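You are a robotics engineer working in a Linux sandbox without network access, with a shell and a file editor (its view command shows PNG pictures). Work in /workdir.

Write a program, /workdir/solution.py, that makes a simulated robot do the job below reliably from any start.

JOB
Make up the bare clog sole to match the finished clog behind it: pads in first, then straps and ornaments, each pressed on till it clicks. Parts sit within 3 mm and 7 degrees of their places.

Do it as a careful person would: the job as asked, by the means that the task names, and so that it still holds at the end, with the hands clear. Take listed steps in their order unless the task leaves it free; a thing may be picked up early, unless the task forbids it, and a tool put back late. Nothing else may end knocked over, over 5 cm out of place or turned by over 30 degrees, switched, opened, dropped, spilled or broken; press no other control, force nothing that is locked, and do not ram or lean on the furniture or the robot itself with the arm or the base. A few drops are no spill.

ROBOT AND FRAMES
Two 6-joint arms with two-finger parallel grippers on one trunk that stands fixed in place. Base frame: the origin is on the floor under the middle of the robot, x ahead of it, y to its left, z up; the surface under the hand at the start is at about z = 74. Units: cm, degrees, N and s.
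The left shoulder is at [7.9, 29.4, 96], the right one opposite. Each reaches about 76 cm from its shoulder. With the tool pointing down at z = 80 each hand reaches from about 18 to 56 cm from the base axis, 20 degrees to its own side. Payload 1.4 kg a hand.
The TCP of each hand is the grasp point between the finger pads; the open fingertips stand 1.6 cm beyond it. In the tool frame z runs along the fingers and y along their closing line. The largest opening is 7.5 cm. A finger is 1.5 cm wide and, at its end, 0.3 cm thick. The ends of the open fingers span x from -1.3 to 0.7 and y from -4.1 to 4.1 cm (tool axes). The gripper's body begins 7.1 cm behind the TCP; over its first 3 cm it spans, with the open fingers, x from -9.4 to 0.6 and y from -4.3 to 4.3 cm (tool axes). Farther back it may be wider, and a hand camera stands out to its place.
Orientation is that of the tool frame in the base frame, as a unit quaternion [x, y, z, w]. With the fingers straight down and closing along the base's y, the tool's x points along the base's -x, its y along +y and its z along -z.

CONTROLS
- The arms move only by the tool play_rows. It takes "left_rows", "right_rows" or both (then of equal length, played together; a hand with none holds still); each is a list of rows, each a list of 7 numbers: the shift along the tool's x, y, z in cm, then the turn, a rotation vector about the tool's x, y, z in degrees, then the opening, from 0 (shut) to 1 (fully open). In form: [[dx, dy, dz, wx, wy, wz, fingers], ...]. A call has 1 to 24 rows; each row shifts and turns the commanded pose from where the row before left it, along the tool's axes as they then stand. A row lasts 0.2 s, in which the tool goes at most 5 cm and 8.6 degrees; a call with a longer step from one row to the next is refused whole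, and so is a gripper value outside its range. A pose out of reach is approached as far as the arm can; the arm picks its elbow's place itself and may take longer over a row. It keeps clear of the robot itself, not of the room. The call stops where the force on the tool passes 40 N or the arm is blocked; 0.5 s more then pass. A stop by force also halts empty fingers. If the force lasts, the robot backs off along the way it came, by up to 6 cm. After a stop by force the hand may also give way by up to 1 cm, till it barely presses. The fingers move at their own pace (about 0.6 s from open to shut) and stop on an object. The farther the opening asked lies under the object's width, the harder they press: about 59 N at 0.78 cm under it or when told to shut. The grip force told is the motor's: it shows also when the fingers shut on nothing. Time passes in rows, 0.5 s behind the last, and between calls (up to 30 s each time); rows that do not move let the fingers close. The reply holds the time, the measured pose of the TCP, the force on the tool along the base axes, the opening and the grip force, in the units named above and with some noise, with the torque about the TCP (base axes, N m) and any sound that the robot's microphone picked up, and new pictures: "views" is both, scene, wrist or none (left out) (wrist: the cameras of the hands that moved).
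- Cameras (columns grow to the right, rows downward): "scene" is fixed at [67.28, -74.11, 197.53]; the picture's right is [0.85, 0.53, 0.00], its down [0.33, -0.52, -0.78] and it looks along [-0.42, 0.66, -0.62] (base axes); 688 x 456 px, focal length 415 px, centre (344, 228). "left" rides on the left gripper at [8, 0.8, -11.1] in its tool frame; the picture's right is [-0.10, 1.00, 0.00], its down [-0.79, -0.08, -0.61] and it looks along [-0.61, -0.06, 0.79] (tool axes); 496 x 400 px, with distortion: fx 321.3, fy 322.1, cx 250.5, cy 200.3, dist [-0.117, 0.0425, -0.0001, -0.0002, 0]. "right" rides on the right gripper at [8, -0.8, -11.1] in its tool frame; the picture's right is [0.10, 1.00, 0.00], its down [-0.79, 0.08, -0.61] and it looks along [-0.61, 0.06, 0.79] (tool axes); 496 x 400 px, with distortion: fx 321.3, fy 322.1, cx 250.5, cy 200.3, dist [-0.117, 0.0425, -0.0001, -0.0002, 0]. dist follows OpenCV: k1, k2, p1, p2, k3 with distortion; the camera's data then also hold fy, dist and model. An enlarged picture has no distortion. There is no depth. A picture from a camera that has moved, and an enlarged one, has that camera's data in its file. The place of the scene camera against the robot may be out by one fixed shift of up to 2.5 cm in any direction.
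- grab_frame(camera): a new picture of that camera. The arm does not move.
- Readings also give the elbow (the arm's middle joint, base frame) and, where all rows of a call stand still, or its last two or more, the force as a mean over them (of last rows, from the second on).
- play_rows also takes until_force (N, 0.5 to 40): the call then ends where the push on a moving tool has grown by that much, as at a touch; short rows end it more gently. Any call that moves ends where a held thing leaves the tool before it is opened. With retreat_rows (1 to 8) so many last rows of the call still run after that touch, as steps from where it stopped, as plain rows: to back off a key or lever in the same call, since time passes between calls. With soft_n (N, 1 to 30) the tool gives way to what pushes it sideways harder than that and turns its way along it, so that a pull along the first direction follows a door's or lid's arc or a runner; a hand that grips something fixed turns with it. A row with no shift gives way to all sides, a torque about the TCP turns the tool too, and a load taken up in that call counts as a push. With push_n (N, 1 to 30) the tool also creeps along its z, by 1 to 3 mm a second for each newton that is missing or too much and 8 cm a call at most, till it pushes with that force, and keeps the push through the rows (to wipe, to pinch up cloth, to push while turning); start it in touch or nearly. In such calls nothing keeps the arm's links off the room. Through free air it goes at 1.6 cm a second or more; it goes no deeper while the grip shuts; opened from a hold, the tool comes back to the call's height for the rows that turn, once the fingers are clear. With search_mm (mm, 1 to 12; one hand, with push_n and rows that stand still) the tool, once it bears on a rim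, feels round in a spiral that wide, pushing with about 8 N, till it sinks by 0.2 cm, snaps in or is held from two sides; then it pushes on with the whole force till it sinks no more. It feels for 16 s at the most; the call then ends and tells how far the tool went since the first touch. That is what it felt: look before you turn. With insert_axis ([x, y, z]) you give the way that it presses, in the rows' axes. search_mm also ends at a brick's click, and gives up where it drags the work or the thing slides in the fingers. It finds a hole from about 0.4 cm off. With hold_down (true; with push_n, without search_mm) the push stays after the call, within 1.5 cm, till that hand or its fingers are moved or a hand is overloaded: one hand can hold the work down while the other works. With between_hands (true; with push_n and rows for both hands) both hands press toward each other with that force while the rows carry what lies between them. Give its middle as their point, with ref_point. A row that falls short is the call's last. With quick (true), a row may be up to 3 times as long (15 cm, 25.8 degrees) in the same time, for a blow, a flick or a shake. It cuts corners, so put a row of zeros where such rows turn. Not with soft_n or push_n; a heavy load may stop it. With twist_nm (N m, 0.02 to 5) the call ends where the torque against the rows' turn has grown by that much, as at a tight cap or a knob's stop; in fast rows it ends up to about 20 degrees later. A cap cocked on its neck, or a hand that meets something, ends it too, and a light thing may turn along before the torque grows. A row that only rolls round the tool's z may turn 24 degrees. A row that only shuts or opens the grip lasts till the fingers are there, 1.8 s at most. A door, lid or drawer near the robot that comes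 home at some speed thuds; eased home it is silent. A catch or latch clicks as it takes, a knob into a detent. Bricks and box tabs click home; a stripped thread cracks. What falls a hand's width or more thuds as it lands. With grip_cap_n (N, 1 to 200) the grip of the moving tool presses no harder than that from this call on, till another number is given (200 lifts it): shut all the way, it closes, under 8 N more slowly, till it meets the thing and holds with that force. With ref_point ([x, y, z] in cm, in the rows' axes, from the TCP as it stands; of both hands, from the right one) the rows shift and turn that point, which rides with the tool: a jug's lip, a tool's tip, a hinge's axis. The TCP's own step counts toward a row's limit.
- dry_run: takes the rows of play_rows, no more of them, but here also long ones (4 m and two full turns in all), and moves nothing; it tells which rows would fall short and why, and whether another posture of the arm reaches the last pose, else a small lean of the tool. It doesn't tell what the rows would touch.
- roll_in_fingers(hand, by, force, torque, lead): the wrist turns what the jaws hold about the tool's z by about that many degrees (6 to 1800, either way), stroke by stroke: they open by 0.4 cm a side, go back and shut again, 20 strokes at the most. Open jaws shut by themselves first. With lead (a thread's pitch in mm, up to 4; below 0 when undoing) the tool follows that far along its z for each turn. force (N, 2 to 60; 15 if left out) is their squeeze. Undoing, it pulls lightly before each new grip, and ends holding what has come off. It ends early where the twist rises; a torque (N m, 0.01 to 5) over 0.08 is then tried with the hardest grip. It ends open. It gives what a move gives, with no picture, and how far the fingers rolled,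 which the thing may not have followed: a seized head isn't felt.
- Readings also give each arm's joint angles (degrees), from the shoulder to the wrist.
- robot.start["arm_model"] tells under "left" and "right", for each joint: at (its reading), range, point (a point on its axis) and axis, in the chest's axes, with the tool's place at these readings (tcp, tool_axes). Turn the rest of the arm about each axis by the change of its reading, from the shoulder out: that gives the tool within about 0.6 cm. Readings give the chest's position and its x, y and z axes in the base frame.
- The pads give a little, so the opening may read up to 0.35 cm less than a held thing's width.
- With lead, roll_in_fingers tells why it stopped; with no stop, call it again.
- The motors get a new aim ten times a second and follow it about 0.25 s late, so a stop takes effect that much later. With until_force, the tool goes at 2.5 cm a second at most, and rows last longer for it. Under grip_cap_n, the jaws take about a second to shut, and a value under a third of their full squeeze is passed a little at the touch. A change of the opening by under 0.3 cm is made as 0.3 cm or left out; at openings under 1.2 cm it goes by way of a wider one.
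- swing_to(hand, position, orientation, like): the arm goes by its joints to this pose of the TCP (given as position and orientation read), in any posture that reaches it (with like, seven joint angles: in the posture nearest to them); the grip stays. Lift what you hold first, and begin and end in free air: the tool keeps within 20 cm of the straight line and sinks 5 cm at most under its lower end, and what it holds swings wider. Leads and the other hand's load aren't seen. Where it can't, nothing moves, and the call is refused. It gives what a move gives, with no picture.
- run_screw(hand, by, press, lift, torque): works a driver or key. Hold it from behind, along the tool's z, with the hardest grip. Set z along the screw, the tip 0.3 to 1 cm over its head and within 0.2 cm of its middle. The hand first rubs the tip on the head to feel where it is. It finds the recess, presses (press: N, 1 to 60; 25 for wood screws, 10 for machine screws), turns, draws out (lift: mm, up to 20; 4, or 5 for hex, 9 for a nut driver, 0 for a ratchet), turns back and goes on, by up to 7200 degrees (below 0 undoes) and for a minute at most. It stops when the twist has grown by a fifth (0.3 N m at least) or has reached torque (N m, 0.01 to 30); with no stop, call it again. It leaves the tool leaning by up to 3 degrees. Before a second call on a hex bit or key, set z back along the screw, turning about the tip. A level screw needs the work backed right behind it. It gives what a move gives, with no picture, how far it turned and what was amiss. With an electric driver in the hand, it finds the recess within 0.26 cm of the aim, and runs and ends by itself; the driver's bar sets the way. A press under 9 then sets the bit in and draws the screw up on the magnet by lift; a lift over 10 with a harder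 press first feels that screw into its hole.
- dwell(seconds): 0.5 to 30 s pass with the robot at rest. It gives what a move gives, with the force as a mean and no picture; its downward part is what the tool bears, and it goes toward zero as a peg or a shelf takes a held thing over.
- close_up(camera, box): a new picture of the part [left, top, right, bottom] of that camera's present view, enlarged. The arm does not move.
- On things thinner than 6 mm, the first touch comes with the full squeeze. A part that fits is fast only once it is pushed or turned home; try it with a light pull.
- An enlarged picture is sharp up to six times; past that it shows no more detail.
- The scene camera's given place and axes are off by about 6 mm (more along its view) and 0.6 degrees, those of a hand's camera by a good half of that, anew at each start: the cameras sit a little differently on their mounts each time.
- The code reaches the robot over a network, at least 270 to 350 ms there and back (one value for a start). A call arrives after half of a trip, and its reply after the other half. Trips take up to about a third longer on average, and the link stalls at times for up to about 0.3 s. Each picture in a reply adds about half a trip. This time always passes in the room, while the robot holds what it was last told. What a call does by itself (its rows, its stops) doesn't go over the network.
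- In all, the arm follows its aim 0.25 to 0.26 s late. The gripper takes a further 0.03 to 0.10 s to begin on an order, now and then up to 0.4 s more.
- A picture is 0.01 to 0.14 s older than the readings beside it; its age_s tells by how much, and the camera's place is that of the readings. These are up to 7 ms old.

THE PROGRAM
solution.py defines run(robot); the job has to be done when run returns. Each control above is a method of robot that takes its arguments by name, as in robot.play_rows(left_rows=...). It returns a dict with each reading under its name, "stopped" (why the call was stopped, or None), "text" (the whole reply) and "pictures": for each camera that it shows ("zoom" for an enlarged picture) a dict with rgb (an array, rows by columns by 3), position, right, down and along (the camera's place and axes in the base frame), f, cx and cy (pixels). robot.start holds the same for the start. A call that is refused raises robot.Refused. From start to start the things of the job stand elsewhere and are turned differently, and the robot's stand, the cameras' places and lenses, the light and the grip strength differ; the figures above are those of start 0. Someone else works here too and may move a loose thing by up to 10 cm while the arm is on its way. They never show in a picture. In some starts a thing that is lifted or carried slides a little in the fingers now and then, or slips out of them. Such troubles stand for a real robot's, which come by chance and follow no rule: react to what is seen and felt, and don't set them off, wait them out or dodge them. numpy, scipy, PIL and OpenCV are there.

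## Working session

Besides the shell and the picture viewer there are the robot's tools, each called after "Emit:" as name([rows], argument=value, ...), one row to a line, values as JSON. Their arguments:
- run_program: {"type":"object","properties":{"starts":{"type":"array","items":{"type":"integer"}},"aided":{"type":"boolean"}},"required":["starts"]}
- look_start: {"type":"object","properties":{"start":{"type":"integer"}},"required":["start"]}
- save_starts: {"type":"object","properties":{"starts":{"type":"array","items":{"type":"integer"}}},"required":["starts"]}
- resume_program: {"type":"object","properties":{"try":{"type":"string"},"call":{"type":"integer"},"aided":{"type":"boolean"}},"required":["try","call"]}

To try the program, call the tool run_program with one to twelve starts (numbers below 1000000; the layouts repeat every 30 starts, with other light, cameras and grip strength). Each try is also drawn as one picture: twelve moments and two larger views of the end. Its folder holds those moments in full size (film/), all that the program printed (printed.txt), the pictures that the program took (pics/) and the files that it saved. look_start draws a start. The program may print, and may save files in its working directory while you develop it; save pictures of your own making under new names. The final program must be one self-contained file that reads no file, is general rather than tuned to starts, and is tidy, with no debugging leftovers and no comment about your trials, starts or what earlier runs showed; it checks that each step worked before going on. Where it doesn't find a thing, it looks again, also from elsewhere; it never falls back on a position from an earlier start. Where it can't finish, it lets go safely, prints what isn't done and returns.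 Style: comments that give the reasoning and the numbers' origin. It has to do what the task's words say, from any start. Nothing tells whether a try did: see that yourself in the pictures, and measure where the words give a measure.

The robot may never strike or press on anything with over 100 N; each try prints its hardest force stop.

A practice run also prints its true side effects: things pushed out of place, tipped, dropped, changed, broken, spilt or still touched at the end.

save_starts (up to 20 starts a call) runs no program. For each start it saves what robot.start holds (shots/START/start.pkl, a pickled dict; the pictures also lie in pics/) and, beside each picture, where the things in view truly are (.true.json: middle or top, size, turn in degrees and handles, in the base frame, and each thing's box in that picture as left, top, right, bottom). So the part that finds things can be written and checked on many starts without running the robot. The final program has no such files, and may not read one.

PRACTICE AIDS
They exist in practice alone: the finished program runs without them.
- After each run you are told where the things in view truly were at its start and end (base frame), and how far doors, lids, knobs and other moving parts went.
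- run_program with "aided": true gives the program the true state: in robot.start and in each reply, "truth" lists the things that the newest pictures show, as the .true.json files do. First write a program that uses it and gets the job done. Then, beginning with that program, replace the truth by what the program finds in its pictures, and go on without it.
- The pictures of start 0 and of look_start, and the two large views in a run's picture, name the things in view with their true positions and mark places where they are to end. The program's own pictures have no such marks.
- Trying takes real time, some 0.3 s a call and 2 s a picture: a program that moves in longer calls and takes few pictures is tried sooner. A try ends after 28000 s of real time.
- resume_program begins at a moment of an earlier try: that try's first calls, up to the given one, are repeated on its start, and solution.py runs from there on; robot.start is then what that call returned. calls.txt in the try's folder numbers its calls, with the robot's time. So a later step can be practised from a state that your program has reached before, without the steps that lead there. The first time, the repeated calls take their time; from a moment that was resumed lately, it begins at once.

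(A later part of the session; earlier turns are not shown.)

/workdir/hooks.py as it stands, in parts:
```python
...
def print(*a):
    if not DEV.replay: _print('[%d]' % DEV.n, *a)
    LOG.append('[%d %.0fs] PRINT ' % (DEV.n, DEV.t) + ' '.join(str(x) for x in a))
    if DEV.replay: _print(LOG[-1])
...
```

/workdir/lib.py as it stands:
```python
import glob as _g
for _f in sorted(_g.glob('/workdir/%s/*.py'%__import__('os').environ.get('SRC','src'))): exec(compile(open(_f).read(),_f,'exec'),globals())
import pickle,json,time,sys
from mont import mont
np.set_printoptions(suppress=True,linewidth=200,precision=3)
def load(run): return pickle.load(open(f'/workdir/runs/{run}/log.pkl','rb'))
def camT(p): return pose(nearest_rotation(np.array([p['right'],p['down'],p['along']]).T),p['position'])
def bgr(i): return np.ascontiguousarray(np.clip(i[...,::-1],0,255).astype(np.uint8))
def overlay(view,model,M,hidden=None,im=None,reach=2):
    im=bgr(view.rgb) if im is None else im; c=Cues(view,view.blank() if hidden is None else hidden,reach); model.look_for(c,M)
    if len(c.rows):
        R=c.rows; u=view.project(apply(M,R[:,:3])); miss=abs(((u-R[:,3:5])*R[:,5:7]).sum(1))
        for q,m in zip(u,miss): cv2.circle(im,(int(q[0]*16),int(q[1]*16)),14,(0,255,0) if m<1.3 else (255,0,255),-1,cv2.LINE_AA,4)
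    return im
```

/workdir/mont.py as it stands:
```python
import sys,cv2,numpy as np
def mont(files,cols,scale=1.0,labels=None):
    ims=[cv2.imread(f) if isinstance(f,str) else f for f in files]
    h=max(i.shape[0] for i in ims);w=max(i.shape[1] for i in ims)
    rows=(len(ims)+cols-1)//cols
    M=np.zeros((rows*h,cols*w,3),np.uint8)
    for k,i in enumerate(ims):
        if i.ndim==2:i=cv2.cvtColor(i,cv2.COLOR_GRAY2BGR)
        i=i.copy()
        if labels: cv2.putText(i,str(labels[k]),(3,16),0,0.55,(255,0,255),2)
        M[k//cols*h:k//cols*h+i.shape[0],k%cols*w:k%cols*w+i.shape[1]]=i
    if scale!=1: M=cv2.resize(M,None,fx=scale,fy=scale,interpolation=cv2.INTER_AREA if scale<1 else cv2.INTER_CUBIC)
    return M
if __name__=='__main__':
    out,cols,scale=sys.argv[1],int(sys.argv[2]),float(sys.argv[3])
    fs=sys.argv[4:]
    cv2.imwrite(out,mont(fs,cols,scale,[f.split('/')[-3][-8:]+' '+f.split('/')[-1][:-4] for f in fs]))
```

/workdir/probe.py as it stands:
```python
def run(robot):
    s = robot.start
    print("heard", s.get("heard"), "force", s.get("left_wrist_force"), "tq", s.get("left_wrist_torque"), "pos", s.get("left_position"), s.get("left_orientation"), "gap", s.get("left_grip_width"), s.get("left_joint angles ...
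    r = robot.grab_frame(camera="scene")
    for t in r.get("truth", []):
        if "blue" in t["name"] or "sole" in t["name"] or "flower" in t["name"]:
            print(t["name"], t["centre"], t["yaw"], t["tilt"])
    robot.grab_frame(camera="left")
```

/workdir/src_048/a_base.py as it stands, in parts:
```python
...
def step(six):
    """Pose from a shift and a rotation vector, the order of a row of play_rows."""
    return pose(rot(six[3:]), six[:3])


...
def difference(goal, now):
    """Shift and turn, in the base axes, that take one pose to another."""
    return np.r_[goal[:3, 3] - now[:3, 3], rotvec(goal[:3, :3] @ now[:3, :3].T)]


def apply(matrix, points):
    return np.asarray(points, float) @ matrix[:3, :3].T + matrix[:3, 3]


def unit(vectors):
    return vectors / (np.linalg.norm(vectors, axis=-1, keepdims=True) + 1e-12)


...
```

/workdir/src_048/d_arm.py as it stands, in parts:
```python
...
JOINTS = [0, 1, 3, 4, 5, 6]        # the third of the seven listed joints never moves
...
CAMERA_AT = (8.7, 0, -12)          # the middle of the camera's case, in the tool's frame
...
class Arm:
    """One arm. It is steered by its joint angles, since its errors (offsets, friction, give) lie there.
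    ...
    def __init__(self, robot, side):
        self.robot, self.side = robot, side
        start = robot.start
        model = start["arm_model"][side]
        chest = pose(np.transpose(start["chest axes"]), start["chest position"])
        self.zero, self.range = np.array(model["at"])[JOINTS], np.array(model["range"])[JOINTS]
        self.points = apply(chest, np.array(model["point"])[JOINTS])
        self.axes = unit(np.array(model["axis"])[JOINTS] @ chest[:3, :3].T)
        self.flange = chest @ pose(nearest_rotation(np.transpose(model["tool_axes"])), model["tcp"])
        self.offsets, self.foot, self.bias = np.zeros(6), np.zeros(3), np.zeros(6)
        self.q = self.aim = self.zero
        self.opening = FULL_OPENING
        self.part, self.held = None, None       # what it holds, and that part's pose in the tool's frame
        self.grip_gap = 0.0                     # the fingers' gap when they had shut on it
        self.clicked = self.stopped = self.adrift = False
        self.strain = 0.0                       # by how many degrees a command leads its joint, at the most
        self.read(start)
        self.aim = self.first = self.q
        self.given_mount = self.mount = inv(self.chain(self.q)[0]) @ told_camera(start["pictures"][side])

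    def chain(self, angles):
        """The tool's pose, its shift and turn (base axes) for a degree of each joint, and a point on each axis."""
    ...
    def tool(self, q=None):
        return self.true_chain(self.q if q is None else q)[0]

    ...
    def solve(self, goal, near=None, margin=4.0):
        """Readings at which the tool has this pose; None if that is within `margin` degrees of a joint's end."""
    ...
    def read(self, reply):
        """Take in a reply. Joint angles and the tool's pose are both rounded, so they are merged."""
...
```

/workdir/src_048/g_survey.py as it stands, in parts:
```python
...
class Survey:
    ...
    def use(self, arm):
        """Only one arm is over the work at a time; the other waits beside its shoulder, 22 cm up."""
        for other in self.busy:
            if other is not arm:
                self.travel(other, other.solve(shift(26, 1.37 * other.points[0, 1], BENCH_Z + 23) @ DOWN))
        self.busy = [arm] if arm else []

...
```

```bash
cd /workdir && cat src/f_plan.py
```

```text
# ----------------------------------------------------------------------------- planning

HOVER = 2.5          # the last look before a grip or a fit is from this far above it
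BACK_OUT = 3.0       # having let go, the fingers first draw back this far along their length


class Bench:
    """What is known to lie where."""

    def __init__(self):
        self.pads, self.straps, self.ornaments = make_parts()
        self.parts = self.pads + self.straps + self.ornaments
        self.sole = Sole(self.parts)
        self.pattern = []         # the riser and the finished clog on it
        self.mat = np.zeros((WORK_AREA[1] - WORK_AREA[0]).astype(int), np.uint8)      # 1 cm cells seen to be mat
        self.mat_outline = None
        # The plate that the arms stand on and the mast, as the scene camera shows them.
        self.robot = [Block(np.eye(4), (-20, -48, 80), (11, 48, 92)), Block(np.eye(4), (-20, -4, 80), (3, 4, 200))]
        # Things may be moved unseen, so hands travel above them all: at first above the finished clog.
        self.ceiling = BENCH_Z + RISER[2] + CLOG_HEIGHT

    def things(self, *without):
        return [t for t in [self.sole] + self.parts + self.pattern if t.pose is not None and t not in without]

    def known(self, *without):
        return [(thing, thing.pose) for thing in self.things(*without)]

    def in_recess(self, part):
        """Whether it is a pad that lies near enough to its seat to have sunk in, at least on one side."""
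        return isinstance(part, Pad) and np.linalg.norm((self.sole.pose @ part.seat - part.pose)[:2, 3]) < 1.5

    def loose(self):
        return [part for part in self.parts if not part.seated]

    def clearance(self, balls, *without):
        return min(gap_between(thing, balls) for thing in self.things(*without) + self.robot)

    def in_front(self, thing, place, shot):
        """The known things that may hide some of a thing at this place from the camera."""
        ends, eye = apply(place, thing.solid.points[::5]), shot.camera[:3, 3]
        ends = ends[ends[:, 2] > ends[:, 2].mean()]
        points = np.vstack([eye + share * (ends - eye) for share in np.linspace(0.3, 0.97, 16)])
        return [(other, other.pose) for other in self.things(thing)
                if gap_between(other, np.c_[points, np.zeros(len(points))]) < 0]

    def note_mat(self, shot):
        cells = np.moveaxis(np.indices(self.mat.shape), 0, -1) + WORK_AREA[0] + 0.5
        points = apply(inv(shot.camera), np.dstack([cells, np.full(self.mat.shape, BENCH_Z)]))
        pixels = shot.view.project(points)
        seen = shot.view.holds(pixels) & (np.linalg.norm(points[..., :2], axis=-1) < points[..., 2])
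        self.mat |= seen & (sample(colour_mask(shot, "mat") & (1 - shot.hidden()), pixels) > 0)
        cells = np.argwhere(cv2.erode(self.mat, np.ones((3, 3))))
        if len(cells):
            self.mat_outline = cv2.convexHull((cells + WORK_AREA[0] + 0.5).astype(np.float32))

    def beyond_mat(self, points):
        """How far the farthest of these points lies outside the mat. There stand other people's things."""
        return max((-cv2.pointPolygonTest(self.mat_outline, tuple(map(float, p[:2])), True) for p in points), default=0)


def part_balls(part):
    return np.c_[part.solid.points[::5], np.zeros(len(part.solid.points[::5]))]


def grip_from_above(tilt, lowest, band):
    """Tool pose whose fingers close along y, reach down to `lowest`, and bear on a band of heights around x = 0."""
    tool = turn(y=-tilt) @ DOWN
    (z0, front, back0, _), (z1, _, back1, _) = Fingers.SECTIONS[:2]
    along, across = (k.ravel() for k in np.mgrid[0:1:30j, 0:1:15j])
    width = front - back0 - (back1 - back0) * along
    face = apply(tool, np.c_[front - across * width, 0 * along, z0 + (z1 - z0) * along])
    rise = lowest - face[:, 2].min()
    bearing = (face[:, 2] + rise > band[0]) & (face[:, 2] + rise < band[1])
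    return shift(-np.average(face[bearing, 0], weights=width[bearing]), 0, rise) @ tool


class Grasp:
    """A way to hold a part: the tool's pose in the part's frame, the width held and the opening before."""

    def __init__(self, tool, width):
        self.tool, self.width, self.opening = tool, width, width and min(width + 1.6, FULL_OPENING)

    def spun(self, angle):
        return Grasp(turn(z=angle) @ self.tool, self.width)

    def centred(self, held):
        """Where a part that stood at `held` in the tool's frame is once the fingers have shut on it."""
        x, _, z, _, pitch, _ = unstep(held @ self.tool)
        return step((x, 0, z, 0, pitch, 0)) @ inv(self.tool)


def top_grasps(part, tilt):
    """The grips for seating a part. They leave free as much of a pad or ornament as has to go in first."""
    if isinstance(part, Strap):      # across the crown, so that both feet are pushed alike
        tool = grip_from_above(tilt, part.height - 1.3, (part.height - 0.4, part.height))
        return [Grasp(turn(z=90) @ tool, part.width)]
    if isinstance(part, Pad):
        tool = grip_from_above(tilt, 0.42, (0, part.height))
        return [Grasp(tool, part.width), Grasp(turn(z=90) @ tool, part.length)]
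    return [Grasp(turn(z=spin) @ grip_from_above(tilt, 0.22, (0, part.height)), part.width)
            for spin in range(0, part.symmetry, 30)]


def short_grasps(strap, tilt):
    """Grips across a strap short of its crown, which reach that much farther. They won't do for pressing it home."""
    return [Grasp(shift(0, -short, -0.1 * short ** 2) @ grasp.tool, grasp.width)
            for grasp in top_grasps(strap, tilt) for short in (0.8, 1.6)]


def leg_grasp(strap, side, facing, tilt):
    """The grip on the straight part of one leg of a lying strap."""
    tool = shift(1.2, side * strap.half_span) @ turn(z=facing) @ grip_from_above(tilt, 1.0, (0, 2))
    return Grasp(inv(LYING) @ tool, 0.4)


class Move:
    """One arm takes a part and brings it to `to`: a pose in the sole's frame, or else one on the mat."""

    def __init__(self, kind, arm, grasp, to):
        self.kind, self.arm, self.grasp, self.to = kind, arm, grasp, to      # the kind is seat, carry or drag


def best_first(ways):
    return sorted((way for way in ways if way[0] < np.inf), key=lambda way: way[0])


class Planner:
    """Chooses the arm and the grip. The tool can only lean about its closing line, which keeps the
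    fingers flat on the part; leaning forwards adds up to 17 cm of reach, leaning back 7 cm near the robot."""

    # At the ends of this range the gripper's body or the camera is 2 cm above the mat. A strap is held higher up.
    TILTS = (-37, -30, -23, -16, -8, 0, 8, 16, 23, 30, 35, 39, 43, 47)
    STRAP_TILTS = TILTS + (52, 57)
    # A lying strap is taken with the tool leaning 46 degrees over its crown, and turned up till it is
    # 6 degrees short of upright: that leaves the camera, then the gripper, 2 cm above the mat. It
    # drops the rest by itself, as the highest strap does from anywhere within 15 degrees.
    RIGHTING_TILT = 46
    NEARLY_UP = shift(x=1) @ turn(y=6) @ shift(x=-1)
    AWKWARD = 12.0            # the cost of a grip with the arm all but stretched
    EXTRA_MOVE = 4.0          # the cost of putting a part down and taking it up again

    def __init__(self, arms, bench):
        self.arms, self.bench = arms, bench
        self.failed = []      # (arm, pose) where moves with the present part went wrong; the next had better differ

    def cost(self, arm, part, place, grasp, slack=False):
        """How awkward it is to hold the part there, coming from above and backing out; infinite if impossible.

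        A plan keeps margins in hand; with `slack`, as it is carried out, they may be used up.
        """
        tool, margin, least_gap = place @ grasp.tool, *((1.0, -0.3) if slack else (4.0, 0.15))
        q, backed = arm.solve(tool, None, margin), tool @ shift(z=-BACK_OUT)
        around = [] if q is None else [arm.solve(at, q, margin) for at in (shift(z=HOVER) @ tool, backed)]
        if q is None or any(angles is None for angles in around):
            return np.inf
        elbow = min(map(arm.bend, around + [q]))      # a stretched arm is clumsy
        # A part on the mat may be seen a few millimetres too high or low, but the hand goes by the part.
        under = [self.bench.sole, getattr(part, "strap", None)] if place[2, 3] > BENCH_Z + 2 else []
        raised = shift(z=0 if under else BENCH_Z - apply(place, part.solid.points)[:, 2].min())
        balls = np.vstack([moved_balls(raised @ at, Fingers(grasp.opening).balls) for at in (tool, backed)])
        over_mat = (balls[:, 2] - BENCH_Z - balls[:, 3])[balls[:, 3] > 1].min()
        gap = min(self.bench.clearance(balls, part, *under), over_mat - 1)
        if gap < least_gap:
            return np.inf
        outside = self.bench.beyond_mat(balls[(balls[:, 3] > 1.4) & (balls[:, 2] - balls[:, 3] < BENCH_Z + 7)])
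        view = np.linspace(apply(shift(z=HOVER) @ tool, CAMERA_AT), apply(tool, (0, 0, TIP - 0.5)), 12)[1:-1]
        hidden = self.bench.clearance(np.c_[view, np.full(len(view), 0.3)], part, *under) < 0
        failures = sum(np.exp(-np.sum((difference(tool, at) / 15) ** 2)) for other, at in self.failed if other is arm)
        return ((max(55 - elbow, 0) / 12) ** 2 + (q[5] / 90) ** 2 + ((q[4] - 90) / 35) ** 2 + (180 - lean(tool)) / 20
                + 2 * max(1 - gap, 0) + max(outside - 2, 0) + 6 * hidden + 3 * failures)

    def cheapest(self, arm, part, place, grasp):
        """The cost and turn of the best of the part's like-looking headings."""
        return min((self.cost(arm, part, place @ turn(z=spin), grasp), spin) for spin in range(0, 360, part.symmetry))

    def ways_to_hold(self, part, place, tilts, grasps=top_grasps):
        """(cost, arm, grasp) for an upright part, the cheapest first. An oval held by its ends is apt to spin out."""
        return best_first((cost + grasp.width - part.width, arm, grasp.spun(spin))
                          for arm in self.arms for tilt in tilts for grasp in grasps(part, tilt)
                          for cost, spin in [self.cheapest(arm, part, place, grasp)])

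    def ways_to_take_lying(self, strap, place, facings, tilts):
        grasps = [leg_grasp(strap, side, facing, tilt) for side in (-1, 1) for facing in facings for tilt in tilts]
        return best_first((self.cost(arm, strap, place, grasp), arm, grasp) for arm in self.arms for grasp in grasps)

    def ways_to_touch(self, part, point, tilts):
        """Ways to set the shut fingertips on a point of a part. With the camera turned aside they reach farthest."""
        ways = []
        for arm in self.arms:
            for tilt, yaw in ((a, b) for a in tilts for b in (0, -45, 45, -90, 90)):
                tool = turn(z=arm.bearing(point)) @ turn(y=-tilt) @ turn(z=yaw) @ DOWN
                grasp = Grasp(inv(part.pose) @ shift(*(point - Fingers.lowest(tool))) @ tool, 0)
                ways.append((self.cost(arm, part, part.pose, grasp), arm, grasp))
        return best_first(ways)

    def for_pressing(self, ways):
        """A leaning tool sees the seat badly and can't press hard, so here its lean counts for more."""
        return best_first((cost + ((180 - lean(grasp.tool)) / 19) ** 3, arm, grasp) for cost, arm, grasp in ways)

    def ways_to_seat(self, part):
        return self.for_pressing(self.ways_to_hold(part, self.bench.sole.pose @ part.seat, self.TILTS))

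    def straight_home(self, part, place, seatings):
        """The cost and the best single move from there to the part's seat."""
        best = (np.inf, None)
        for cost, arm, grasp in seatings:
            if cost < best[0]:
                more, spin = self.cheapest(arm, part, place, grasp)
                if cost + more < best[0]:
                    best = (cost + more, Move("seat", arm, grasp.spun(spin), part.seat @ turn(z=-spin)))
        return best

    def to_the_mat(self, part, start, ways, rest, onward):
        """The cost and the best move to a free spot of the mat, `onward` being the cost of going on from there."""
        sole, best, usable = self.bench.sole, (np.inf, None), 0
        spots = [start] + [np.array((x, y)) for x in range(24, 60, 4) for y in range(-24, 44, 4)]

        def detour(spot):       # beyond 42 cm from its shoulder an arm has to stretch
            stretch = max(np.linalg.norm(spot - ways[0][1].points[0, :2]) - 42, 0)
            return np.linalg.norm(spot - start) / 20 + np.linalg.norm(spot - sole.pose[:2, 3]) / 40 + stretch / 6

        for spot in sorted(spots, key=detour) if ways else []:
            if self.bench.clearance(np.array([(*spot, BENCH_Z + 1, 0)]), part) < 4:
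                continue
            options = []
            for yaw in range(0, 360, 30):
                place = shift(*spot, BENCH_Z) @ turn(z=yaw) @ rest
                balls = moved_balls(place, part_balls(part))
                if self.bench.clearance(balls, part) > 2.5 and self.bench.beyond_mat(balls[::4]) < 0:
                    options += [(cost + self.cost(arm, part, place, grasp), Move("carry", arm, grasp, place))
                                for cost, arm, grasp in ways[:3]]
            options = [(cost + detour(spot) + onward(move.to), move)
                       for cost, move in sorted(options, key=lambda option: option[0])[:6] if cost < np.inf]
            best = min([best] + options, key=lambda option: option[0])
            usable += any(cost < np.inf for cost, _ in options)
            if usable == 8:
                break
        return best

    def way_to_drag(self, part):
        """A move that drags a flat part over the mat, under the fingertips, to where it is easier to take."""
        def trouble(place):
            holds = self.ways_to_hold(part, place, self.TILTS[1::2])
            return (min([way[0] for way in holds] + [30])
                    + min(np.linalg.norm((place[:3, 3] - arm.points[0])[:2]) for arm in self.arms) / 2)

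        best = (trouble(part.pose) - 1, None)
        near = (-max(part.width / 2 - 1.2, 0), 0, part.height)      # 1.2 inside its near edge, so that it trails
        ways = self.ways_to_touch(part, part.pose[:3, 3] + near, self.STRAP_TILTS)
        for direction in range(0, 360, 20):
            usable = ways[:8]
            for length in range(2, 13, 2):
                place = shift(*rot((0, 0, direction)) @ (length, 0, 0)) @ part.pose
                balls = moved_balls(place, part_balls(part))
                usable = [way for way in usable if self.cost(way[1], part, place, way[2]) < np.inf]
                if not usable or self.bench.clearance(balls, part) < 1 or self.bench.beyond_mat([place[:3, 3]]) > 3:
                    break
                if length % 4 == 0 or length == 2:
                    cost, arm, grasp = usable[0]
                    option = (trouble(place) + (cost - ways[0][0]) / 2 + length / 5, Move("drag", arm, grasp, place))
                    best = min(best, option, key=lambda option: option[0])
        return best[1]

    def next_move(self, part):
        start, seatings = part.pose[:2, 3], self.ways_to_seat(part)
        if not seatings:
            raise Setback("no arm reaches its seat")

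        def home_from(place):
            return self.straight_home(part, place, seatings[:4])[0]

        def ways_to_right(place):
            return self.ways_to_take_lying(part, place, [180], [self.RIGHTING_TILT])

        if lean(part.pose) < 45:
            cost, move = self.straight_home(part, part.pose, seatings)
            if cost > seatings[0][0] + self.EXTRA_MOVE + 2:      # it may be better to hand it on by way of the mat
                strap = isinstance(part, Strap)
                ways = self.ways_to_hold(part, part.pose, self.STRAP_TILTS if strap else self.TILTS)
                awkward = not ways or ways[0][0] > self.AWKWARD
                if awkward and strap:
                    ways = self.ways_to_hold(part, part.pose, self.STRAP_TILTS, short_grasps) or ways
                relay_cost, relay = self.to_the_mat(part, start, ways, np.eye(4), home_from)
                move = relay if relay_cost + self.EXTRA_MOVE / 2 < cost else move
                if awkward and not strap:
                    move = self.way_to_drag(part) or move
        else:
            ways = ways_to_right(part.pose)
            _, move = self.to_the_mat(part, start, ways, self.NEARLY_UP,
                                      lambda place: min(home_from(place @ inv(self.NEARLY_UP)), 40))
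            if not move or ways[0][0] > self.AWKWARD:      # little room or reach to right it: lay it elsewhere first
                ways = self.ways_to_take_lying(part, part.pose, [0, 180], self.TILTS)
                move = self.to_the_mat(part, start, ways, LYING, lambda place: min(
                    [way[0] for way in ways_to_right(place)], default=np.inf))[1] or move
        if not move:
            raise Setback("no arm reaches it")
        return move

    def way_out(self, arm):
        """A move that puts down what the arm holds, standing or lying as it now hangs."""
        part, place = arm.part, arm.tool() @ arm.held
        ways = [(0, arm, Grasp(inv(arm.held), arm.gap))]
        for rest in sorted(part.rests + (self.NEARLY_UP,), key=lambda rest: abs(lean(rest) - lean(place))):
            _, move = self.to_the_mat(part, place[:2, 3], ways, rest, lambda place: 0)
            if move:
                return move
        raise Setback("there is nowhere to put it down")
```

```bash
cd /workdir && cat > t86.py <<'E'
exec(open('lib.py').read())
import glob,os
class Rb: pass
rows=[]
for f in sorted(glob.glob('runs/*/replies.pkl')):
    run=f.split('/')[1]
    if int(run[:3])<26: continue
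    try: R=pickle.load(open(f,'rb'))
    except Exception as e: continue
    st=R[0][2]
    if 'arm_model' not in st: continue
    rb=Rb(); rb.start=st
    try: arms={s:Arm(rb,s) for s in('left','right')}
    except Exception as e: print(run,e); continue
    for i,(nm,kw,d) in enumerate(R):
        if nm!='play_rows': continue
        side='left' if 'left_rows' in kw else 'right'
        if side+'_joint angles' not in d: continue
        q=np.array(d[side+'_joint angles'])[JOINTS]
        if abs(q[3])<70: continue
        a=arms[side]; tool,rates,pts=a.chain(q)
        F=np.array(d[side+'_wrist_force']); T=np.array(d[side+'_wrist_torque'])
        tau=np.degrees(rates[:3]).T@F/100+rates[3:].T@T
        cam=apply(tool,(8,0,-11.1)); 
        fore=unit(pts[3]-pts[2]); c=cam-pts[2]; s=np.clip(c@fore,0,np.linalg.norm(pts[3]-pts[2])); dist=np.linalg.norm(c-fore*s)
        rows.append((run,i,side,q,tau,dist,tool[2,3]))
pickle.dump(rows,open('j4.pkl','wb'))
print(len(rows))
E
python3 t86.py; python3 - <<'E'
import pickle,numpy as np
np.set_printoptions(suppress=True,linewidth=200,precision=2)
rows=pickle.load(open('/workdir/j4.pkl','rb'))
hi=[r for r in rows if r[6]>84 and abs(r[4][3])>0.2]
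for r in hi[:80]: print(r[0],r[1],r[2],r[3],r[4][3:],round(r[5],1))
print(len(hi))
print('smallest distance'); 
for r in sorted(rows,key=lambda r:r[5])[:25]: print(r[0],r[1],r[2],r[3],r[4][3:],round(r[5],1))
print('largest j4'); 
for r in sorted(rows,key=lambda r:-abs(r[3][3]))[:25]: print(r[0],r[1],r[2],r[3],r[4][3:],round(r[5],1))
E
```

```text
6253
026_start13 1 right [-24.8  -1.1 107.9  73.   90.6 -24.7] [-0.51 -0.08  0.  ] 14.5
026_start13 2 left [24.5 37.3 59.  84.  90.1 -0.8] [0.99 0.02 0.06] 11.1
026_start13 4 left [21.6 46.8 44.4 72.9 89.7 -0.4] [ 1.34 -0.2   0.09] 13.6
026_start13 18 left [ 22.5  49.7  37.   77.2  89.8 -45.1] [1.56 0.12 0.14] 15.5
026_start13 20 left [ 22.4  49.7  37.   77.2  89.7 -45.1] [ 0.64 -0.02  0.08] 15.5
026_start13 23 left [-24.4  -1.6 108.5  72.8  90.6 -24.2] [-0.77  0.19 -0.13] 14.5
026_start13 32 right [ 27.   58.8  25.8  72.1  74.4 -82.6] [ 0.95 -0.01  0.21] 19.1
026_start13 34 right [ 27.   59.   26.8  71.7  74.4 -82.8] [-0.47 -0.09 -0.06] 19.1
026_start13 36 right [ 27.   59.   26.8  71.7  74.4 -82.8] [-0.41  0.13 -0.02] 19.1
026_start13 54 right [-24.4  -2.4 108.7  72.5  90.5 -26.8] [-0.46  0.04 -0.07] 14.7
026_start13 55 left [24.1 36.7 69.7 73.6 88.2 -0.3] [ 0.79  0.07 -0.06] 13.5
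026_start13 73 left [-25.1  -0.3 107.6  72.3  88.6 -23.8] [-1.05 -0.12  0.02] 14.6
026_start13 74 right [ 21.1  49.5  55.5  73.7  90.  -76.6] [-1.09  0.13 -0.16] 17.8
026_start13 111 right [ 21.1  49.7  56.9  73.6  90.1 -77.3] [ 0.3  -0.13  0.12] 17.8
026_start13 128 right [-24.3  -2.2 108.   73.   90.4 -26.9] [-0.44 -0.17  0.02] 14.6
026_start13 168 left [20.7 49.1 43.6 70.8 88.3 -0.1] [ 0.86 -0.13 -0.01] 14.0
026_start13 170 left [-25.1   0.  106.5  73.4  89.1 -24. ] [-0.62 -0.   -0.04] 14.4
026_start13 224 right [-24.1  -2.  108.2  73.1  90.2 -26.5] [-0.33 -0.11  0.05] 14.6
026_start13 315 left [21.  51.  43.6 71.  88.   0.2] [-1.71 -0.08  0.05] 14.0
026_start13 317 left [24.3 37.7 62.  80.7 88.7 -0.4] [-0.47  0.1  -0.07] 11.9
026_start13 319 left [40.9 14.2 95.2 70.2 88.1 -0.9] [-0.64 -0.03  0.  ] 14.2
026_start13 323 left [-6.  45.5 49.9 77.7 88.7  0.1] [ 0.87  0.09 -0.04] 12.6
026_start13 325 left [-10.6  24.3  81.8  73.7  88.5  -0.1] [-0.89 -0.04 -0.01] 13.5
026_start13 329 left [-25.2   0.6 108.   71.4  88.5 -23.9] [ 0.34 -0.3   0.11] 14.8
026_start13 330 right [ 39.4   3.9 104.   71.4  89.3  -2. ] [ 0.88  0.14 -0.04] 13.9
026_start13 332 right [26.5 29.5 70.6 79.  90.5 -2.5] [ 0.77 -0.25  0.1 ] 12.3
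026_start13 338 right [ 2.4 41.4 51.4 78.5 89.9 -2.3] [-1.21  0.11 -0.01] 12.4
026_start13 340 right [-0.1 14.7 90.7 73.5 90.5 -2.3] [-0.78 -0.    0.04] 13.5
026_start13 342 right [ 12.6 -19.1 123.1  74.9  89.6  -2.1] [-0.37  0.12 -0.07] 13.2
026_start13 344 right [65.6 14.3 92.  72.9 90.5 -2.6] [ 0.73  0.29 -0.11] 13.6
026_start13 346 right [-24.5  -2.4 108.7  72.2  89.8 -27.1] [-0.24 -0.08  0.04] 14.8
026_start13 347 left [ 27.1  -9.  120.2  75.4  88.5  -1.4] [-0.77  0.04 -0.13] 13.1
026_start13 351 left [-29.7  35.9  65.   79.   87.8   0.6] [ 0.75 -0.01 -0.05] 12.3
026_start13 353 left [-19.3  49.3  44.7  70.7  88.2   0. ] [-0.51 -0.01  0.07] 14.1
026_start13 361 left [20.7 49.9 43.9 71.4 88.  -0.3] [ 0.69 -0.17  0.07] 13.9
026_start13 363 left [24.2 38.3 61.2 81.  88.4 -0.2] [-1.3  -0.11 -0.06] 11.9
026_start13 369 left [-6.  44.5 49.1 78.3 89.1  0.2] [ 1.61 -0.15  0.06] 12.5
026_start13 371 left [-10.8  22.7  82.6  74.   88.7  -0.3] [-0.59 -0.06  0.02] 13.4
026_start13 375 left [-25.6   0.  107.8  72.1  88.5 -24.2] [ 0.23 -0.06  0.06] 14.7
026_start13 376 right [ 39.6   3.3 103.9  71.8  90.4  -2.1] [ 0.33  0.18 -0.11] 13.9
026_start13 378 right [26.2 30.1 69.3 80.  89.8 -2.8] [ 1.62 -0.18  0.04] 12.1
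026_start13 384 right [ 2.3 41.1 53.2 77.2 90.5 -2.4] [-1.14  0.    0.01] 12.7
026_start13 386 right [ 0.2 14.8 90.1 74.1 89.7 -2.4] [-0.85 -0.14  0.1 ] 13.4
026_start13 388 right [ 13.2 -20.1 123.5  75.3  90.5  -1.6] [-0.32  0.04 -0.01] 13.1
026_start13 390 right [65.7 14.1 91.5 73.6 89.5 -2.5] [ 0.59 -0.04 -0.02] 13.5
026_start13 392 right [-24.2  -1.4 107.5  72.6  90.8 -26.7] [-0.48  0.02  0.01] 14.7
026_start13 393 left [ 26.8  -9.2 120.   76.4  89.3  -2. ] [-0.5   0.08 -0.07] 12.9
026_start13 397 left [-29.9  35.1  64.1  80.7  88.5   0.2] [ 1.08 -0.02 -0.  ] 11.9
026_start13 407 left [21.  49.4 43.  71.  88.8 -0.1] [ 1.36 -0.02  0.05] 14.0
026_start13 409 left [24.2 36.9 61.7 81.5 88.5 -0.4] [ 0.75  0.11 -0.08] 11.7
026_start13 411 left [40.9 13.9 95.3 70.4 88.2 -1. ] [-0.66 -0.01 -0.02] 14.1
026_start13 415 left [-6.1 43.6 50.2 77.9 89.  -0.3] [ 1.01 -0.15  0.09] 12.6
026_start13 417 left [-11.1  23.2  82.3  74.   88.6  -0.2] [-0.93 -0.01 -0.  ] 13.4
026_start13 421 left [-25.4   0.1 107.8  72.   88.5 -24. ] [ 0.37 -0.15  0.11] 14.7
026_start13 422 right [ 39.5   4.3 103.3  71.6  89.4  -2.5] [0.52 0.05 0.01] 13.9
026_start13 424 right [26.8 30.6 68.1 80.4 90.4 -2.2] [ 0.92 -0.05  0.01] 12.0
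026_start13 430 right [ 2.2 40.9 53.1 77.5 90.  -2.4] [-1.18 -0.11  0.01] 12.7
026_start13 432 right [-0.2 15.7 89.  74.3 90.  -2.3] [-0.83 -0.09  0.04] 13.4
026_start13 434 right [ 12.8 -18.7 122.6  75.5  90.1  -1.8] [-0.37  0.07 -0.02] 13.1
026_start13 436 right [65.7 14.1 91.5 73.6 90.5 -2.5] [ 0.74  0.12 -0.02] 13.5
026_start13 438 right [-24.3  -1.8 107.8  72.8  90.1 -26.9] [-0.51 -0.09  0.05] 14.7
026_start13 439 left [ 27.7  -9.5 120.6  76.2  89.4  -0.9] [-0.4   0.25 -0.11] 12.9
026_start13 443 left [-30.2  35.   64.7  80.   88.3   0.4] [0.87 0.06 0.02] 12.1
026_start13 453 left [20.9 49.3 43.2 71.3 88.8 -0.3] [ 0.96 -0.05  0.01] 14.0
026_start13 455 left [24.4 37.4 61.  81.5 88.5 -0.1] [-1.17  0.14 -0.09] 11.7
026_start13 457 left [40.9 13.9 94.6 71.  88.3 -0.7] [-0.7   0.02  0.02] 14.0
026_start13 461 left [-6.1 44.  50.1 77.7 89.  -0.3] [ 2.25  0.04 -0.02] 12.6
026_start13 463 left [-10.7  22.9  82.8  73.6  88.5  -0.1] [-0.57 -0.09  0.01] 13.5
026_start13 467 left [-25.1  -0.6 109.1  71.4  88.5 -23.7] [ 0.51 -0.2   0.14] 14.8
026_start13 468 right [ 39.3   3.6 103.7  71.7  89.2  -2.5] [ 0.64  0.15 -0.12] 13.9
026_start13 470 right [26.6 30.3 69.  80.  90.3 -2.3] [ 0.77 -0.16  0.05] 12.1
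026_start13 476 right [ 2.  40.7 53.5 77.3 90.5 -2.4] [-1.25  0.01  0.  ] 12.7
026_start13 478 right [-0.2 15.5 89.9 73.8 89.7 -2.2] [-0.59  0.13 -0.01] 13.5
026_start13 480 right [ 12.1 -19.6 123.4  75.1  90.4  -2.2] [-0.37  0.08  0.01] 13.2
026_start13 482 right [65.6 13.9 92.2 73.1 89.5 -2.2] [ 0.62 -0.04 -0.  ] 13.6
026_start13 484 right [-23.9  -2.4 108.8  72.2  90.9 -26.4] [-0.29  0.04 -0.01] 14.7
026_start13 485 left [ 27.2  -9.6 120.9  75.9  89.3  -1.7] [-0.52  0.06 -0.08] 13.0
026_start13 489 left [-29.9  35.1  64.3  80.4  88.4   0.5] [ 1.1   0.05 -0.04] 12.0
026_start13 491 left [-19.1  47.7  45.8  70.1  88.2   0.1] [1.63 0.04 0.02] 14.2
026_start13 503 left [41.1 13.1 95.4 70.9 88.5 -0.8] [-0.59  0.16 -0.01] 14.0
4175
smallest distance
048_start251 275 left [ 22.6  56.1  49.3  83.1 127.8 -24.3] [0.8  0.12 0.16] 10.4
035_start131 304 left [ 22.1  56.4  47.9  83.8 126.7 -27.2] [0.36 0.11 0.1 ] 10.5
033_start51 404 left [12.7 59.8 25.6 86.7 91.7 -3.2] [-1.85  0.03  0.02] 10.5
030_start52 305 left [ 8.1 57.8 44.8 86.4 88.7 -1. ] [-2.65 -0.12  0.08] 10.5
033_start51 405 left [12.7 59.8 25.6 86.3 91.7 -3.2] [-1.39  0.07 -0.03] 10.6
033_start35 456 left [64.1 46.8 69.9 86.5 94.1 -8.4] [0.34 0.08 0.05] 10.6
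033_start35 457 left [64.1 46.8 69.9 86.5 94.1 -8.4] [0.7  0.09 0.02] 10.6
048_start245 711 left [63.9 47.1 70.1 86.3 93.6 -7.5] [-0.22  0.12 -0.05] 10.7
048_start245 689 left [64.  47.  69.9 86.2 93.9 -7.1] [ 0.51 -0.05 -0.04] 10.7
048_start245 690 left [64.  47.1 69.9 86.2 93.9 -7.1] [ 0.15 -0.05 -0.01] 10.7
030_start50 351 left [ 39.8  50.8  68.1  86.5 101.6 -14.6] [-0.41  0.19 -0.03] 10.7
033_start35 479 left [64.5 46.2 71.4 86.1 93.7 -8.1] [-0.28 -0.03  0.02] 10.7
030_start35 701 right [-13.1   5.3  92.8  87.2  94.2 -14.4] [ 0.17 -0.25  0.11] 10.8
030_start50 299 left [ 38.5  45.3  74.8  86.3 101.5 -16.5] [0.79 0.08 0.04] 10.9
030_start50 300 left [ 38.6  45.3  74.8  86.3 101.5 -16.5] [ 0.22  0.09 -0.  ] 10.9
048_start241 507 left [38.1 61.2 33.2 86.9 90.5 13.5] [ 1.15  0.02 -0.06] 10.9
030_start35 643 right [-17.1   1.8  94.7  87.1  94.5 -16.8] [ 0.49 -0.09  0.03] 10.9
035_start135 274 left [ 6.6 61.7 35.6 84.9 90.5 -3.1] [1.14 0.01 0.02] 10.9
048_start245 2 left [24.6 37.7 57.8 84.7 89.8 -0.5] [-0.16  0.02  0.08] 11.0
048_start245 3 left [24.6 37.8 57.7 84.7 89.8 -0.5] [ 0.41 -0.13  0.09] 11.0
035_start124 3 left [24.6 37.7 58.6 84.7 90.4 -0.8] [ 0.12 -0.07  0.03] 11.0
035_start124 2 left [24.6 37.6 58.6 84.7 90.4 -0.8] [ 0.3  -0.12  0.1 ] 11.0
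035_start134 199 left [ 8.9 61.4 34.5 85.3 90.1  7.9] [-0.14 -0.02  0.03] 11.0
033_start52 232 left [39.9 59.2 38.1 85.1 89.2  7.2] [-0.46  0.07  0.04] 11.0
035_start126 377 right [ 59.7  52.4  62.6  86.9 105.4 -22.6] [0.43 0.07 0.  ] 11.0
largest j4
029_start44 350 left [28.1 66.7 17.  88.6 93.6 27.3] [ 0.37 -0.06 -0.01] 11.9
029_start44 349 left [28.2 66.4 17.5 88.3 93.7 27.4] [-0.04 -0.01 -0.03] 11.9
033_start41 294 left [-31.5  57.3  58.6  87.6  57.1  48.8] [ 0.26  0.22 -0.08] 12.0
033_start41 295 left [-31.5  57.3  58.6  87.6  57.1  48.8] [ 0.21  0.33 -0.1 ] 12.0
030_start50 619 left [ 35.7  61.6  33.2  87.5  90.9 -47.7] [0.75 0.18 0.04] 14.3
033_start51 936 left [-7.1 56.4 56.4 87.3 71.1 47.5] [-0.56 -0.    0.06] 13.1
033_start51 948 left [ 15.6  53.5  53.5  87.3 101.3 -25.7] [ 0.21 -0.04  0.07] 11.4
035_start124 398 left [ 12.1  53.6  61.2  87.3 115.9 -40.1] [-0.3   0.11 -0.02] 11.8
035_start124 399 left [ 12.1  53.6  61.3  87.3 115.9 -40.3] [ 0.39 -0.1   0.1 ] 11.8
030_start35 701 right [-13.1   5.3  92.8  87.2  94.2 -14.4] [ 0.17 -0.25  0.11] 10.8
033_start51 935 left [-7.1 56.3 56.4 87.2 71.1 47.6] [-1.2  -0.07  0.2 ] 13.1
034_start97 480 right [ 37.   53.1  64.8  87.2 117.7 -41.8] [-0.01 -0.05 -0.01] 11.9
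034_start97 481 right [ 37.   53.1  64.8  87.2 117.7 -41.8] [ 0.15 -0.1   0.06] 11.9
030_start35 643 right [-17.1   1.8  94.7  87.1  94.5 -16.8] [ 0.49 -0.09  0.03] 10.9
033_start32 445 right [ 61.1  60.7  48.4  87.1 123.3 -50.6] [-0.09  0.07 -0.05] 12.2
033_start32 446 right [ 61.1  60.7  48.4  87.1 123.3 -50.6] [-0.1   0.05 -0.05] 12.2
034_start97 493 right [ 37.7  56.9  63.   87.1 116.7 -41.2] [-0.32 -0.02 -0.07] 11.9
035_start131 533 left [55.  62.9 29.7 87.1 90.2 80.8] [ 2.08  0.04 -0.35] 17.4
030_start51 658 left [ 27.5  59.3  42.6  87.   52.9 -98.4] [-2.22 -0.07 -0.41] 20.3
030_start59 109 left [ 36.2  63.7  30.9  87.   91.3 -54.3] [-0.66  0.01 -0.09] 15.1
033_start51 947 left [-7.9 56.7 57.2 87.  72.8 47.3] [-0.94 -0.07  0.2 ] 13.2
035_start128 476 right [ 55.3  63.9  44.6  87.  122.8 -53.2] [ 0.34 -0.21  0.09] 12.5
048_start265 536 right [16.2 61.3 37.1 87.  89.1 79.9] [-0.79  0.07  0.12] 17.3
030_start39 320 left [ 30.   63.5  32.   86.9  90.4 -49.4] [-1.39  0.11 -0.23] 14.6
033_start32 350 right [21.  72.4 51.6 86.9 66.3 42.4] [ 1.15  0.09 -0.18] 12.3
```

```bash
cd /workdir && cat > t87.py <<'E'
exec(open('lib.py').read())
class Rb: pass
R=pickle.load(open('runs/048_start247/replies.pkl','rb'))
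rb=Rb(); rb.start=R[0][2]; a=Arm(rb,'left')
def Q(i): return np.array(R[i][2]['left_joint angles'])[JOINTS]
def ik(T,q):
    q=q.copy()
    for _ in range(20):
        t,r,_=a.chain(q); q=q+np.linalg.solve(r,difference(T,t))
    return q
T=a.chain(Q(437))[0]; q=Q(437)
for i in range(438,456):
    nm,kw,d=R[i]
    if 'left_rows' not in kw: continue
    hi=[]
    for row in kw['left_rows']:
        T=T@step(row[:6]); q=ik(T,q); hi.append(q)
    hi=np.array(hi)
    print(i,'cmd-read',(q-Q(i)).round(1),'read',Q(i),'max j4 %.1f j6 %.1f'%(hi[:,3].max(),hi[:,5].max()))
    t=d['text']; k=t.find('chest axes'); print('     ',t[k:].split('\n',1)[-1][:200].replace('\n',' | '))
E
python3 t87.py
```

```text
438 cmd-read [ 0.1 -1.3 -0.   0.8  0.4  0.2] read [ 38.3  44.3  91.1  46.6 136.3 101.8] max j4 47.4 j6 102.0
      chest axes: [[1.0, 0.0, 0.0], [0.0, 1.0, 0.0], [0.0, 0.0, 1.0]]
439 cmd-read [ 0.1 -1.3  0.1  0.8  0.4  0.2] read [ 38.3  44.3  91.   46.6 136.3 101.8] max j4 47.4 j6 102.0
      chest axes: [[1.0, 0.0, 0.0], [0.0, 1.0, 0.0], [0.0, 0.0, 1.0]]
441 cmd-read [ 0.2 -0.8 -0.9  0.8 -0.4  0.3] read [ 48.1  42.6  73.7  75.9 134.1 115.2] max j4 76.7 j6 115.5
      chest axes: [[1.0, 0.0, 0.0], [0.0, 1.0, 0.0], [0.0, 0.0, 1.0]]
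442 cmd-read [-0.1 -0.3  0.5  4.7 -0.5 -0.4] read [13.6 59.1 52.8 82.4 67.  38.3] max j4 87.1 j6 115.5
      chest axes: [[1.0, 0.0, 0.0], [0.0, 1.0, 0.0], [0.0, 0.0, 1.0]]
443 cmd-read [-0.1 -0.4  0.5  4.7 -0.5 -0.4] read [13.6 59.2 52.8 82.4 67.  38.3] max j4 87.1 j6 37.9
      chest axes: [[1.0, 0.0, 0.0], [0.0, 1.0, 0.0], [0.0, 0.0, 1.0]]
444 cmd-read [ 1.3  5.3  8.1 -2.5 -1.6  1. ] read [13.9 59.6 57.  82.8 66.9 38.4] max j4 90.5 j6 39.4
      chest axes: [[1.0, 0.0, 0.0], [0.0, 1.0, 0.0], [0.0, 0.0, 1.0]]
445 cmd-read [ 1.2  3.9  5.8  1.4 -1.6  0.6] read [13.9 59.6 56.9 82.9 66.9 38.7] max j4 84.4 j6 39.3
      chest axes: [[1.0, 0.0, 0.0], [0.0, 1.0, 0.0], [0.0, 0.0, 1.0]]
446 cmd-read [ 1.3  4.4  1.4  5.5 -1.6  0.6] read [13.8 58.  58.3 83.1 66.9 38.7] max j4 88.7 j6 39.3
      chest axes: [[1.0, 0.0, 0.0], [0.0, 1.0, 0.0], [0.0, 0.0, 1.0]]
447 cmd-read [ 1.1  5.2 -3.1 10.1 -1.5  0.3] read [13.9 56.6 58.9 83.2 66.9 38.9] max j4 93.5 j6 39.2
      chest axes: [[1.0, 0.0, 0.0], [0.0, 1.0, 0.0], [0.0, 0.0, 1.0]]
448 cmd-read [ 1.   6.9 -9.  15.1 -1.5  0.1] read [13.9 55.  59.8 83.3 66.9 39. ] max j4 98.7 j6 39.1
      chest axes: [[1.0, 0.0, 0.0], [0.0, 1.0, 0.0], [0.0, 0.0, 1.0]]
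449 cmd-read [   0.2 -689.3 1385.  -687.6   -2.6   -0.7] read [24.7 45.2 45.2 73.1 89.9  1.9] max j4 97.7 j6 35.8
      chest axes: [[1.0, 0.0, 0.0], [0.0, 1.0, 0.0], [0.0, 0.0, 1.0]]
450 cmd-read [     0.2   9790.1   4215.5 -13997.6     -2.6     -0.7] read [24.7 45.2 45.3 73.1 89.9  1.9] max j4 -626.3 j6 1.2
      chest axes: [[1.0, 0.0, 0.0], [0.0, 1.0, 0.0], [0.0, 0.0, 1.0]]
451 cmd-read [     0.9   9830.7   4091.6 -13913.5     -0.5     -0.4] read [  6.4   4.3 131.7   6.6  55.8 -41.5] max j4 -13906.5 j6 -2.2
      chest axes: [[1.0, 0.0, 0.0], [0.0, 1.0, 0.0], [0.0, 0.0, 1.0]]
452 cmd-read [     0.9   9830.7   4091.6 -13913.5     -0.5     -0.4] read [  6.4   4.3 131.7   6.6  55.8 -41.5] max j4 -13906.9 j6 -41.9
      chest axes: [[1.0, 0.0, 0.0], [0.0, 1.0, 0.0], [0.0, 0.0, 1.0]]
453 cmd-read [     1.3   9825.6   4100.1 -13917.9     -0.9      1.8] read [ 17.9  28.  125.5 -16.1  62.3 -30.9] max j4 -13911.6 j6 -29.1
      chest axes: [[1.0, 0.0, 0.0], [0.0, 1.0, 0.0], [0.0, 0.0, 1.0]]
454 cmd-read [     1.3   9825.6   4100.1 -13917.8     -0.9      1.8] read [ 17.9  28.  125.5 -16.2  62.3 -30.9] max j4 -13934.0 j6 -29.1
      chest axes: [[1.0, 0.0, 0.0], [0.0, 1.0, 0.0], [0.0, 0.0, 1.0]]
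455 cmd-read [     0.8   9826.7   4098.6 -13916.6     -0.8      1.7] read [ 17.6  31.2 125.6 -19.8  62.4 -30.8] max j4 -13934.8 j6 -29.1
      chest axes: [[1.0, 0.0, 0.0], [0.0, 1.0, 0.0], [0.0, 0.0, 1.0]]
```

```bash
cd /workdir && cat > t88.py <<'E'
exec(open('lib.py').read())
import glob
from multiprocessing import Pool
class Rb: pass
def one(f):
    run=f.split('/')[1]; out=[]
    try:
        R=pickle.load(open(f,'rb')); rb=Rb(); rb.start=R[0][2]; arms={s:Arm(rb,s) for s in('left','right')}
    except Exception as e: return out
    T={s:arms[s].chain(arms[s].q)[0] for s in arms}
    for i,(nm,kw,d) in enumerate(R):
        if nm!='play_rows': continue
        s='left' if 'left_rows' in kw else 'right'; a=arms[s]
        if s+'_joint angles' not in d: continue
        q=np.array(d[s+'_joint angles'])[JOINTS]
        for row in kw[s+'_rows']: T[s]=T[s]@step(row[:6])
        t,r,_=a.chain(q)
        if d['stopped'] or 'out of reach' in d['text']: T[s]=t; continue
        if q[3]<74 or t[2,3]<80: continue
        c=q.copy()
        for _ in range(3):
            t2,r,_=a.chain(c); c=c+np.linalg.solve(r,difference(T[s],t2))
        out.append((run,i,s,q,c-q,t[2,3],d[s+'_wrist_force'][2]))
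    return out
fs=[f for f in sorted(glob.glob('runs/*/replies.pkl')) if int(f.split('/')[1][:3])>=26]
with Pool(4) as p: rows=sum(p.map(one,fs),[])
pickle.dump(rows,open('j4.pkl','wb'))
print(len(rows))
bad=[r for r in rows if r[4][3]>1.8 and np.abs(np.delete(r[4],3)).max()<1.6]
print(len(bad))
for r in bad[:40]: print(r[0],r[1],r[2],r[3],r[4].round(1),round(r[5],1),r[6])
E
python3 t88.py
```

```text
3079
25
026_start21 759 left [-21.1   0.9 106.5  77.1  92.5 -22.9] [ 0.5  0.5 -1.4  2.2  0.4  0.2] 97.2 1.0
026_start25 384 left [-12.2  66.7  24.7  81.4  87.6  17.6] [ 0.3 -1.1 -0.5  5.3 -0.3 -0.4] 87.5 -0.3
028_start25 526 left [19.2 60.1 25.8 80.6 92.9 24.3] [-0.1  1.1 -1.1  3.4  0.3 -0.1] 92.5 -3.2
028_start25 527 left [19.2 60.4 25.5 80.4 92.9 24.3] [-0.1  0.8 -0.8  3.6  0.3 -0.1] 92.4 -2.5
029_start37 461 left [13.4 58.  55.  82.6 65.8 38. ] [ 0.1 -0.   0.4  2.7  0.   0.2] 86.2 -0.6
029_start37 462 left [13.4 58.  55.  82.6 65.8 38. ] [ 0.1 -0.   0.4  2.7  0.   0.2] 86.2 -0.9
029_start37 479 left [12.8 60.  51.4 82.3 66.8 37.7] [ 0.  -1.   0.5  2.6 -0.3  0.3] 85.7 -0.4
029_start38 739 left [ 52.8  64.6  27.4  83.3  90.3 -80.2] [ 0.1 -0.3  0.8  1.9  0.1  0.4] 88.5 -2.1
029_start40 158 left [ 33.   63.1  29.3  78.6  88.2 -51.2] [ 0.1 -0.2  1.1  4.4 -0.   0.1] 88.6 -2.3
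029_start40 355 left [-19.8  58.3  50.1  83.2  63.8  32.3] [-0.  -0.3  1.   3.  -0.2  0.1] 87.7 -0.9
029_start40 356 left [-19.9  58.3  50.   83.2  63.8  32.3] [ 0.1 -0.3  1.1  3.  -0.2  0.1] 87.8 -1.5
029_start40 432 left [-8.  50.1 68.6 84.3 77.5 15.2] [ 0.3  0.   0.3  1.9 -0.1  0.2] 86.6 -1.2
029_start40 433 left [-7.9 50.1 68.6 84.3 77.5 15.2] [ 0.2  0.   0.3  1.9 -0.1  0.2] 86.6 -1.4
029_start40 446 left [-8.5 54.3 61.  83.9 78.4 14.5] [ 0.1 -1.2  0.9  2.8 -0.2  0.3] 85.6 -0.8
030_start53 53 left [21.3 59.5 30.1 78.6 89.5 -2.3] [ 0.  -1.5 -0.6  2.2 -0.3 -0. ] 91.1 0.7
030_start53 54 left [21.3 59.4 30.5 78.7 89.5 -2.3] [ 0.  -1.4 -1.   2.1 -0.3 -0. ] 91.1 -2.7
030_start53 352 left [16.2 58.  32.5 79.1 88.8 23.8] [ 0.2 -0.   0.4  5.6 -0.3  0.3] 91.5 -4.4
030_start53 353 left [16.2 58.  32.1 79.1 88.8 23.8] [ 0.2 -0.   0.8  5.6 -0.3  0.3] 91.6 -4.4
030_start53 416 left [  5.4  51.4  73.6  84.2 103.7 -23.1] [-0.1 -1.   0.1  2.5 -0.3  0.1] 85.1 -2.8
035_start130 391 left [-8.8 54.4 60.5 83.9 78.4 14. ] [ 0.1 -1.1  0.6  3.2  0.3  0.2] 85.6 -0.2
035_start130 408 left [23.7 53.5 38.4 81.6 90.  28.6] [ 0.4 -0.4  1.   2.2  0.5  0.8] 92.6 -1.8
035_start130 409 left [23.7 53.5 38.4 81.6 90.  28.6] [ 0.4 -0.4  1.   2.2  0.5  0.8] 92.6 -2.1
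035_start134 302 right [22.  58.4 56.4 84.5 61.8 42.2] [-0.1 -0.7 -0.3  2.2  0.2 -0.1] 86.6 -1.8
048_start247 442 left [13.6 59.1 52.8 82.4 67.  38.3] [-0.3 -0.1  0.5  4.4 -0.5 -0.3] 85.9 0.0
048_start247 443 left [13.6 59.2 52.8 82.4 67.  38.3] [-0.3 -0.2  0.5  4.4 -0.5 -0.3] 85.8 -0.7
```

```bash
cd /workdir && cat > t89.py <<'E'
exec(open('lib.py').read())
import matplotlib; matplotlib.use('Agg'); import matplotlib.pyplot as plt
class Rb: pass
R=pickle.load(open('runs/048_start247/replies.pkl','rb')); rb=Rb(); rb.start=R[0][2]; arms={s:Arm(rb,s) for s in('left','right')}
rows=pickle.load(open('j4.pkl','rb'))
P=[]
for run,i,s,q,lag,z,fz in rows:
    if np.abs(np.delete(lag,3)).max()>1.6: continue
    a=arms[s]; t,r,pts=a.chain(q)
    fore=unit(pts[3]-pts[2]); ax=r[3:,3]; up=np.cross(ax,fore)
    c=apply(t,CAMERA_AT)-pts[3]
    P.append((c@fore,c@ax,c@up,lag[3],q[2],s=='left',q[3],q[4],q[5]))
P=np.array(P)
fig,ax=plt.subplots(2,2,figsize=(14,10))
for k,m in enumerate((P[:,5]==1,P[:,5]==0)):
    Q=P[m]; Q=Q[np.argsort(Q[:,3])]
    c=ax[k,0].scatter(Q[:,1],np.abs(Q[:,2]),c=np.clip(Q[:,3],0,3),cmap='jet',s=14,vmin=0,vmax=3); ax[k,0].set_ylim(9,16); ax[k,0].set_xlim(-9,9)
    ax[k,1].scatter(Q[:,0],np.abs(Q[:,2]),c=np.clip(Q[:,3],0,3),cmap='jet',s=14,vmin=0,vmax=3); ax[k,1].set_ylim(9,16)
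plt.colorbar(c); plt.savefig('v/a.png',dpi=80)
print(P[P[:,3]>1.8].round(1))
E
python3 t89.py
```

```text
Traceback (most recent call last):
  File "/workdir/t89.py", line 2, in <module>
    import matplotlib; matplotlib.use('Agg'); import matplotlib.pyplot as plt
    ^^^^^^^^^^^^^^^^^
ModuleNotFoundError: No module named 'matplotlib'
```

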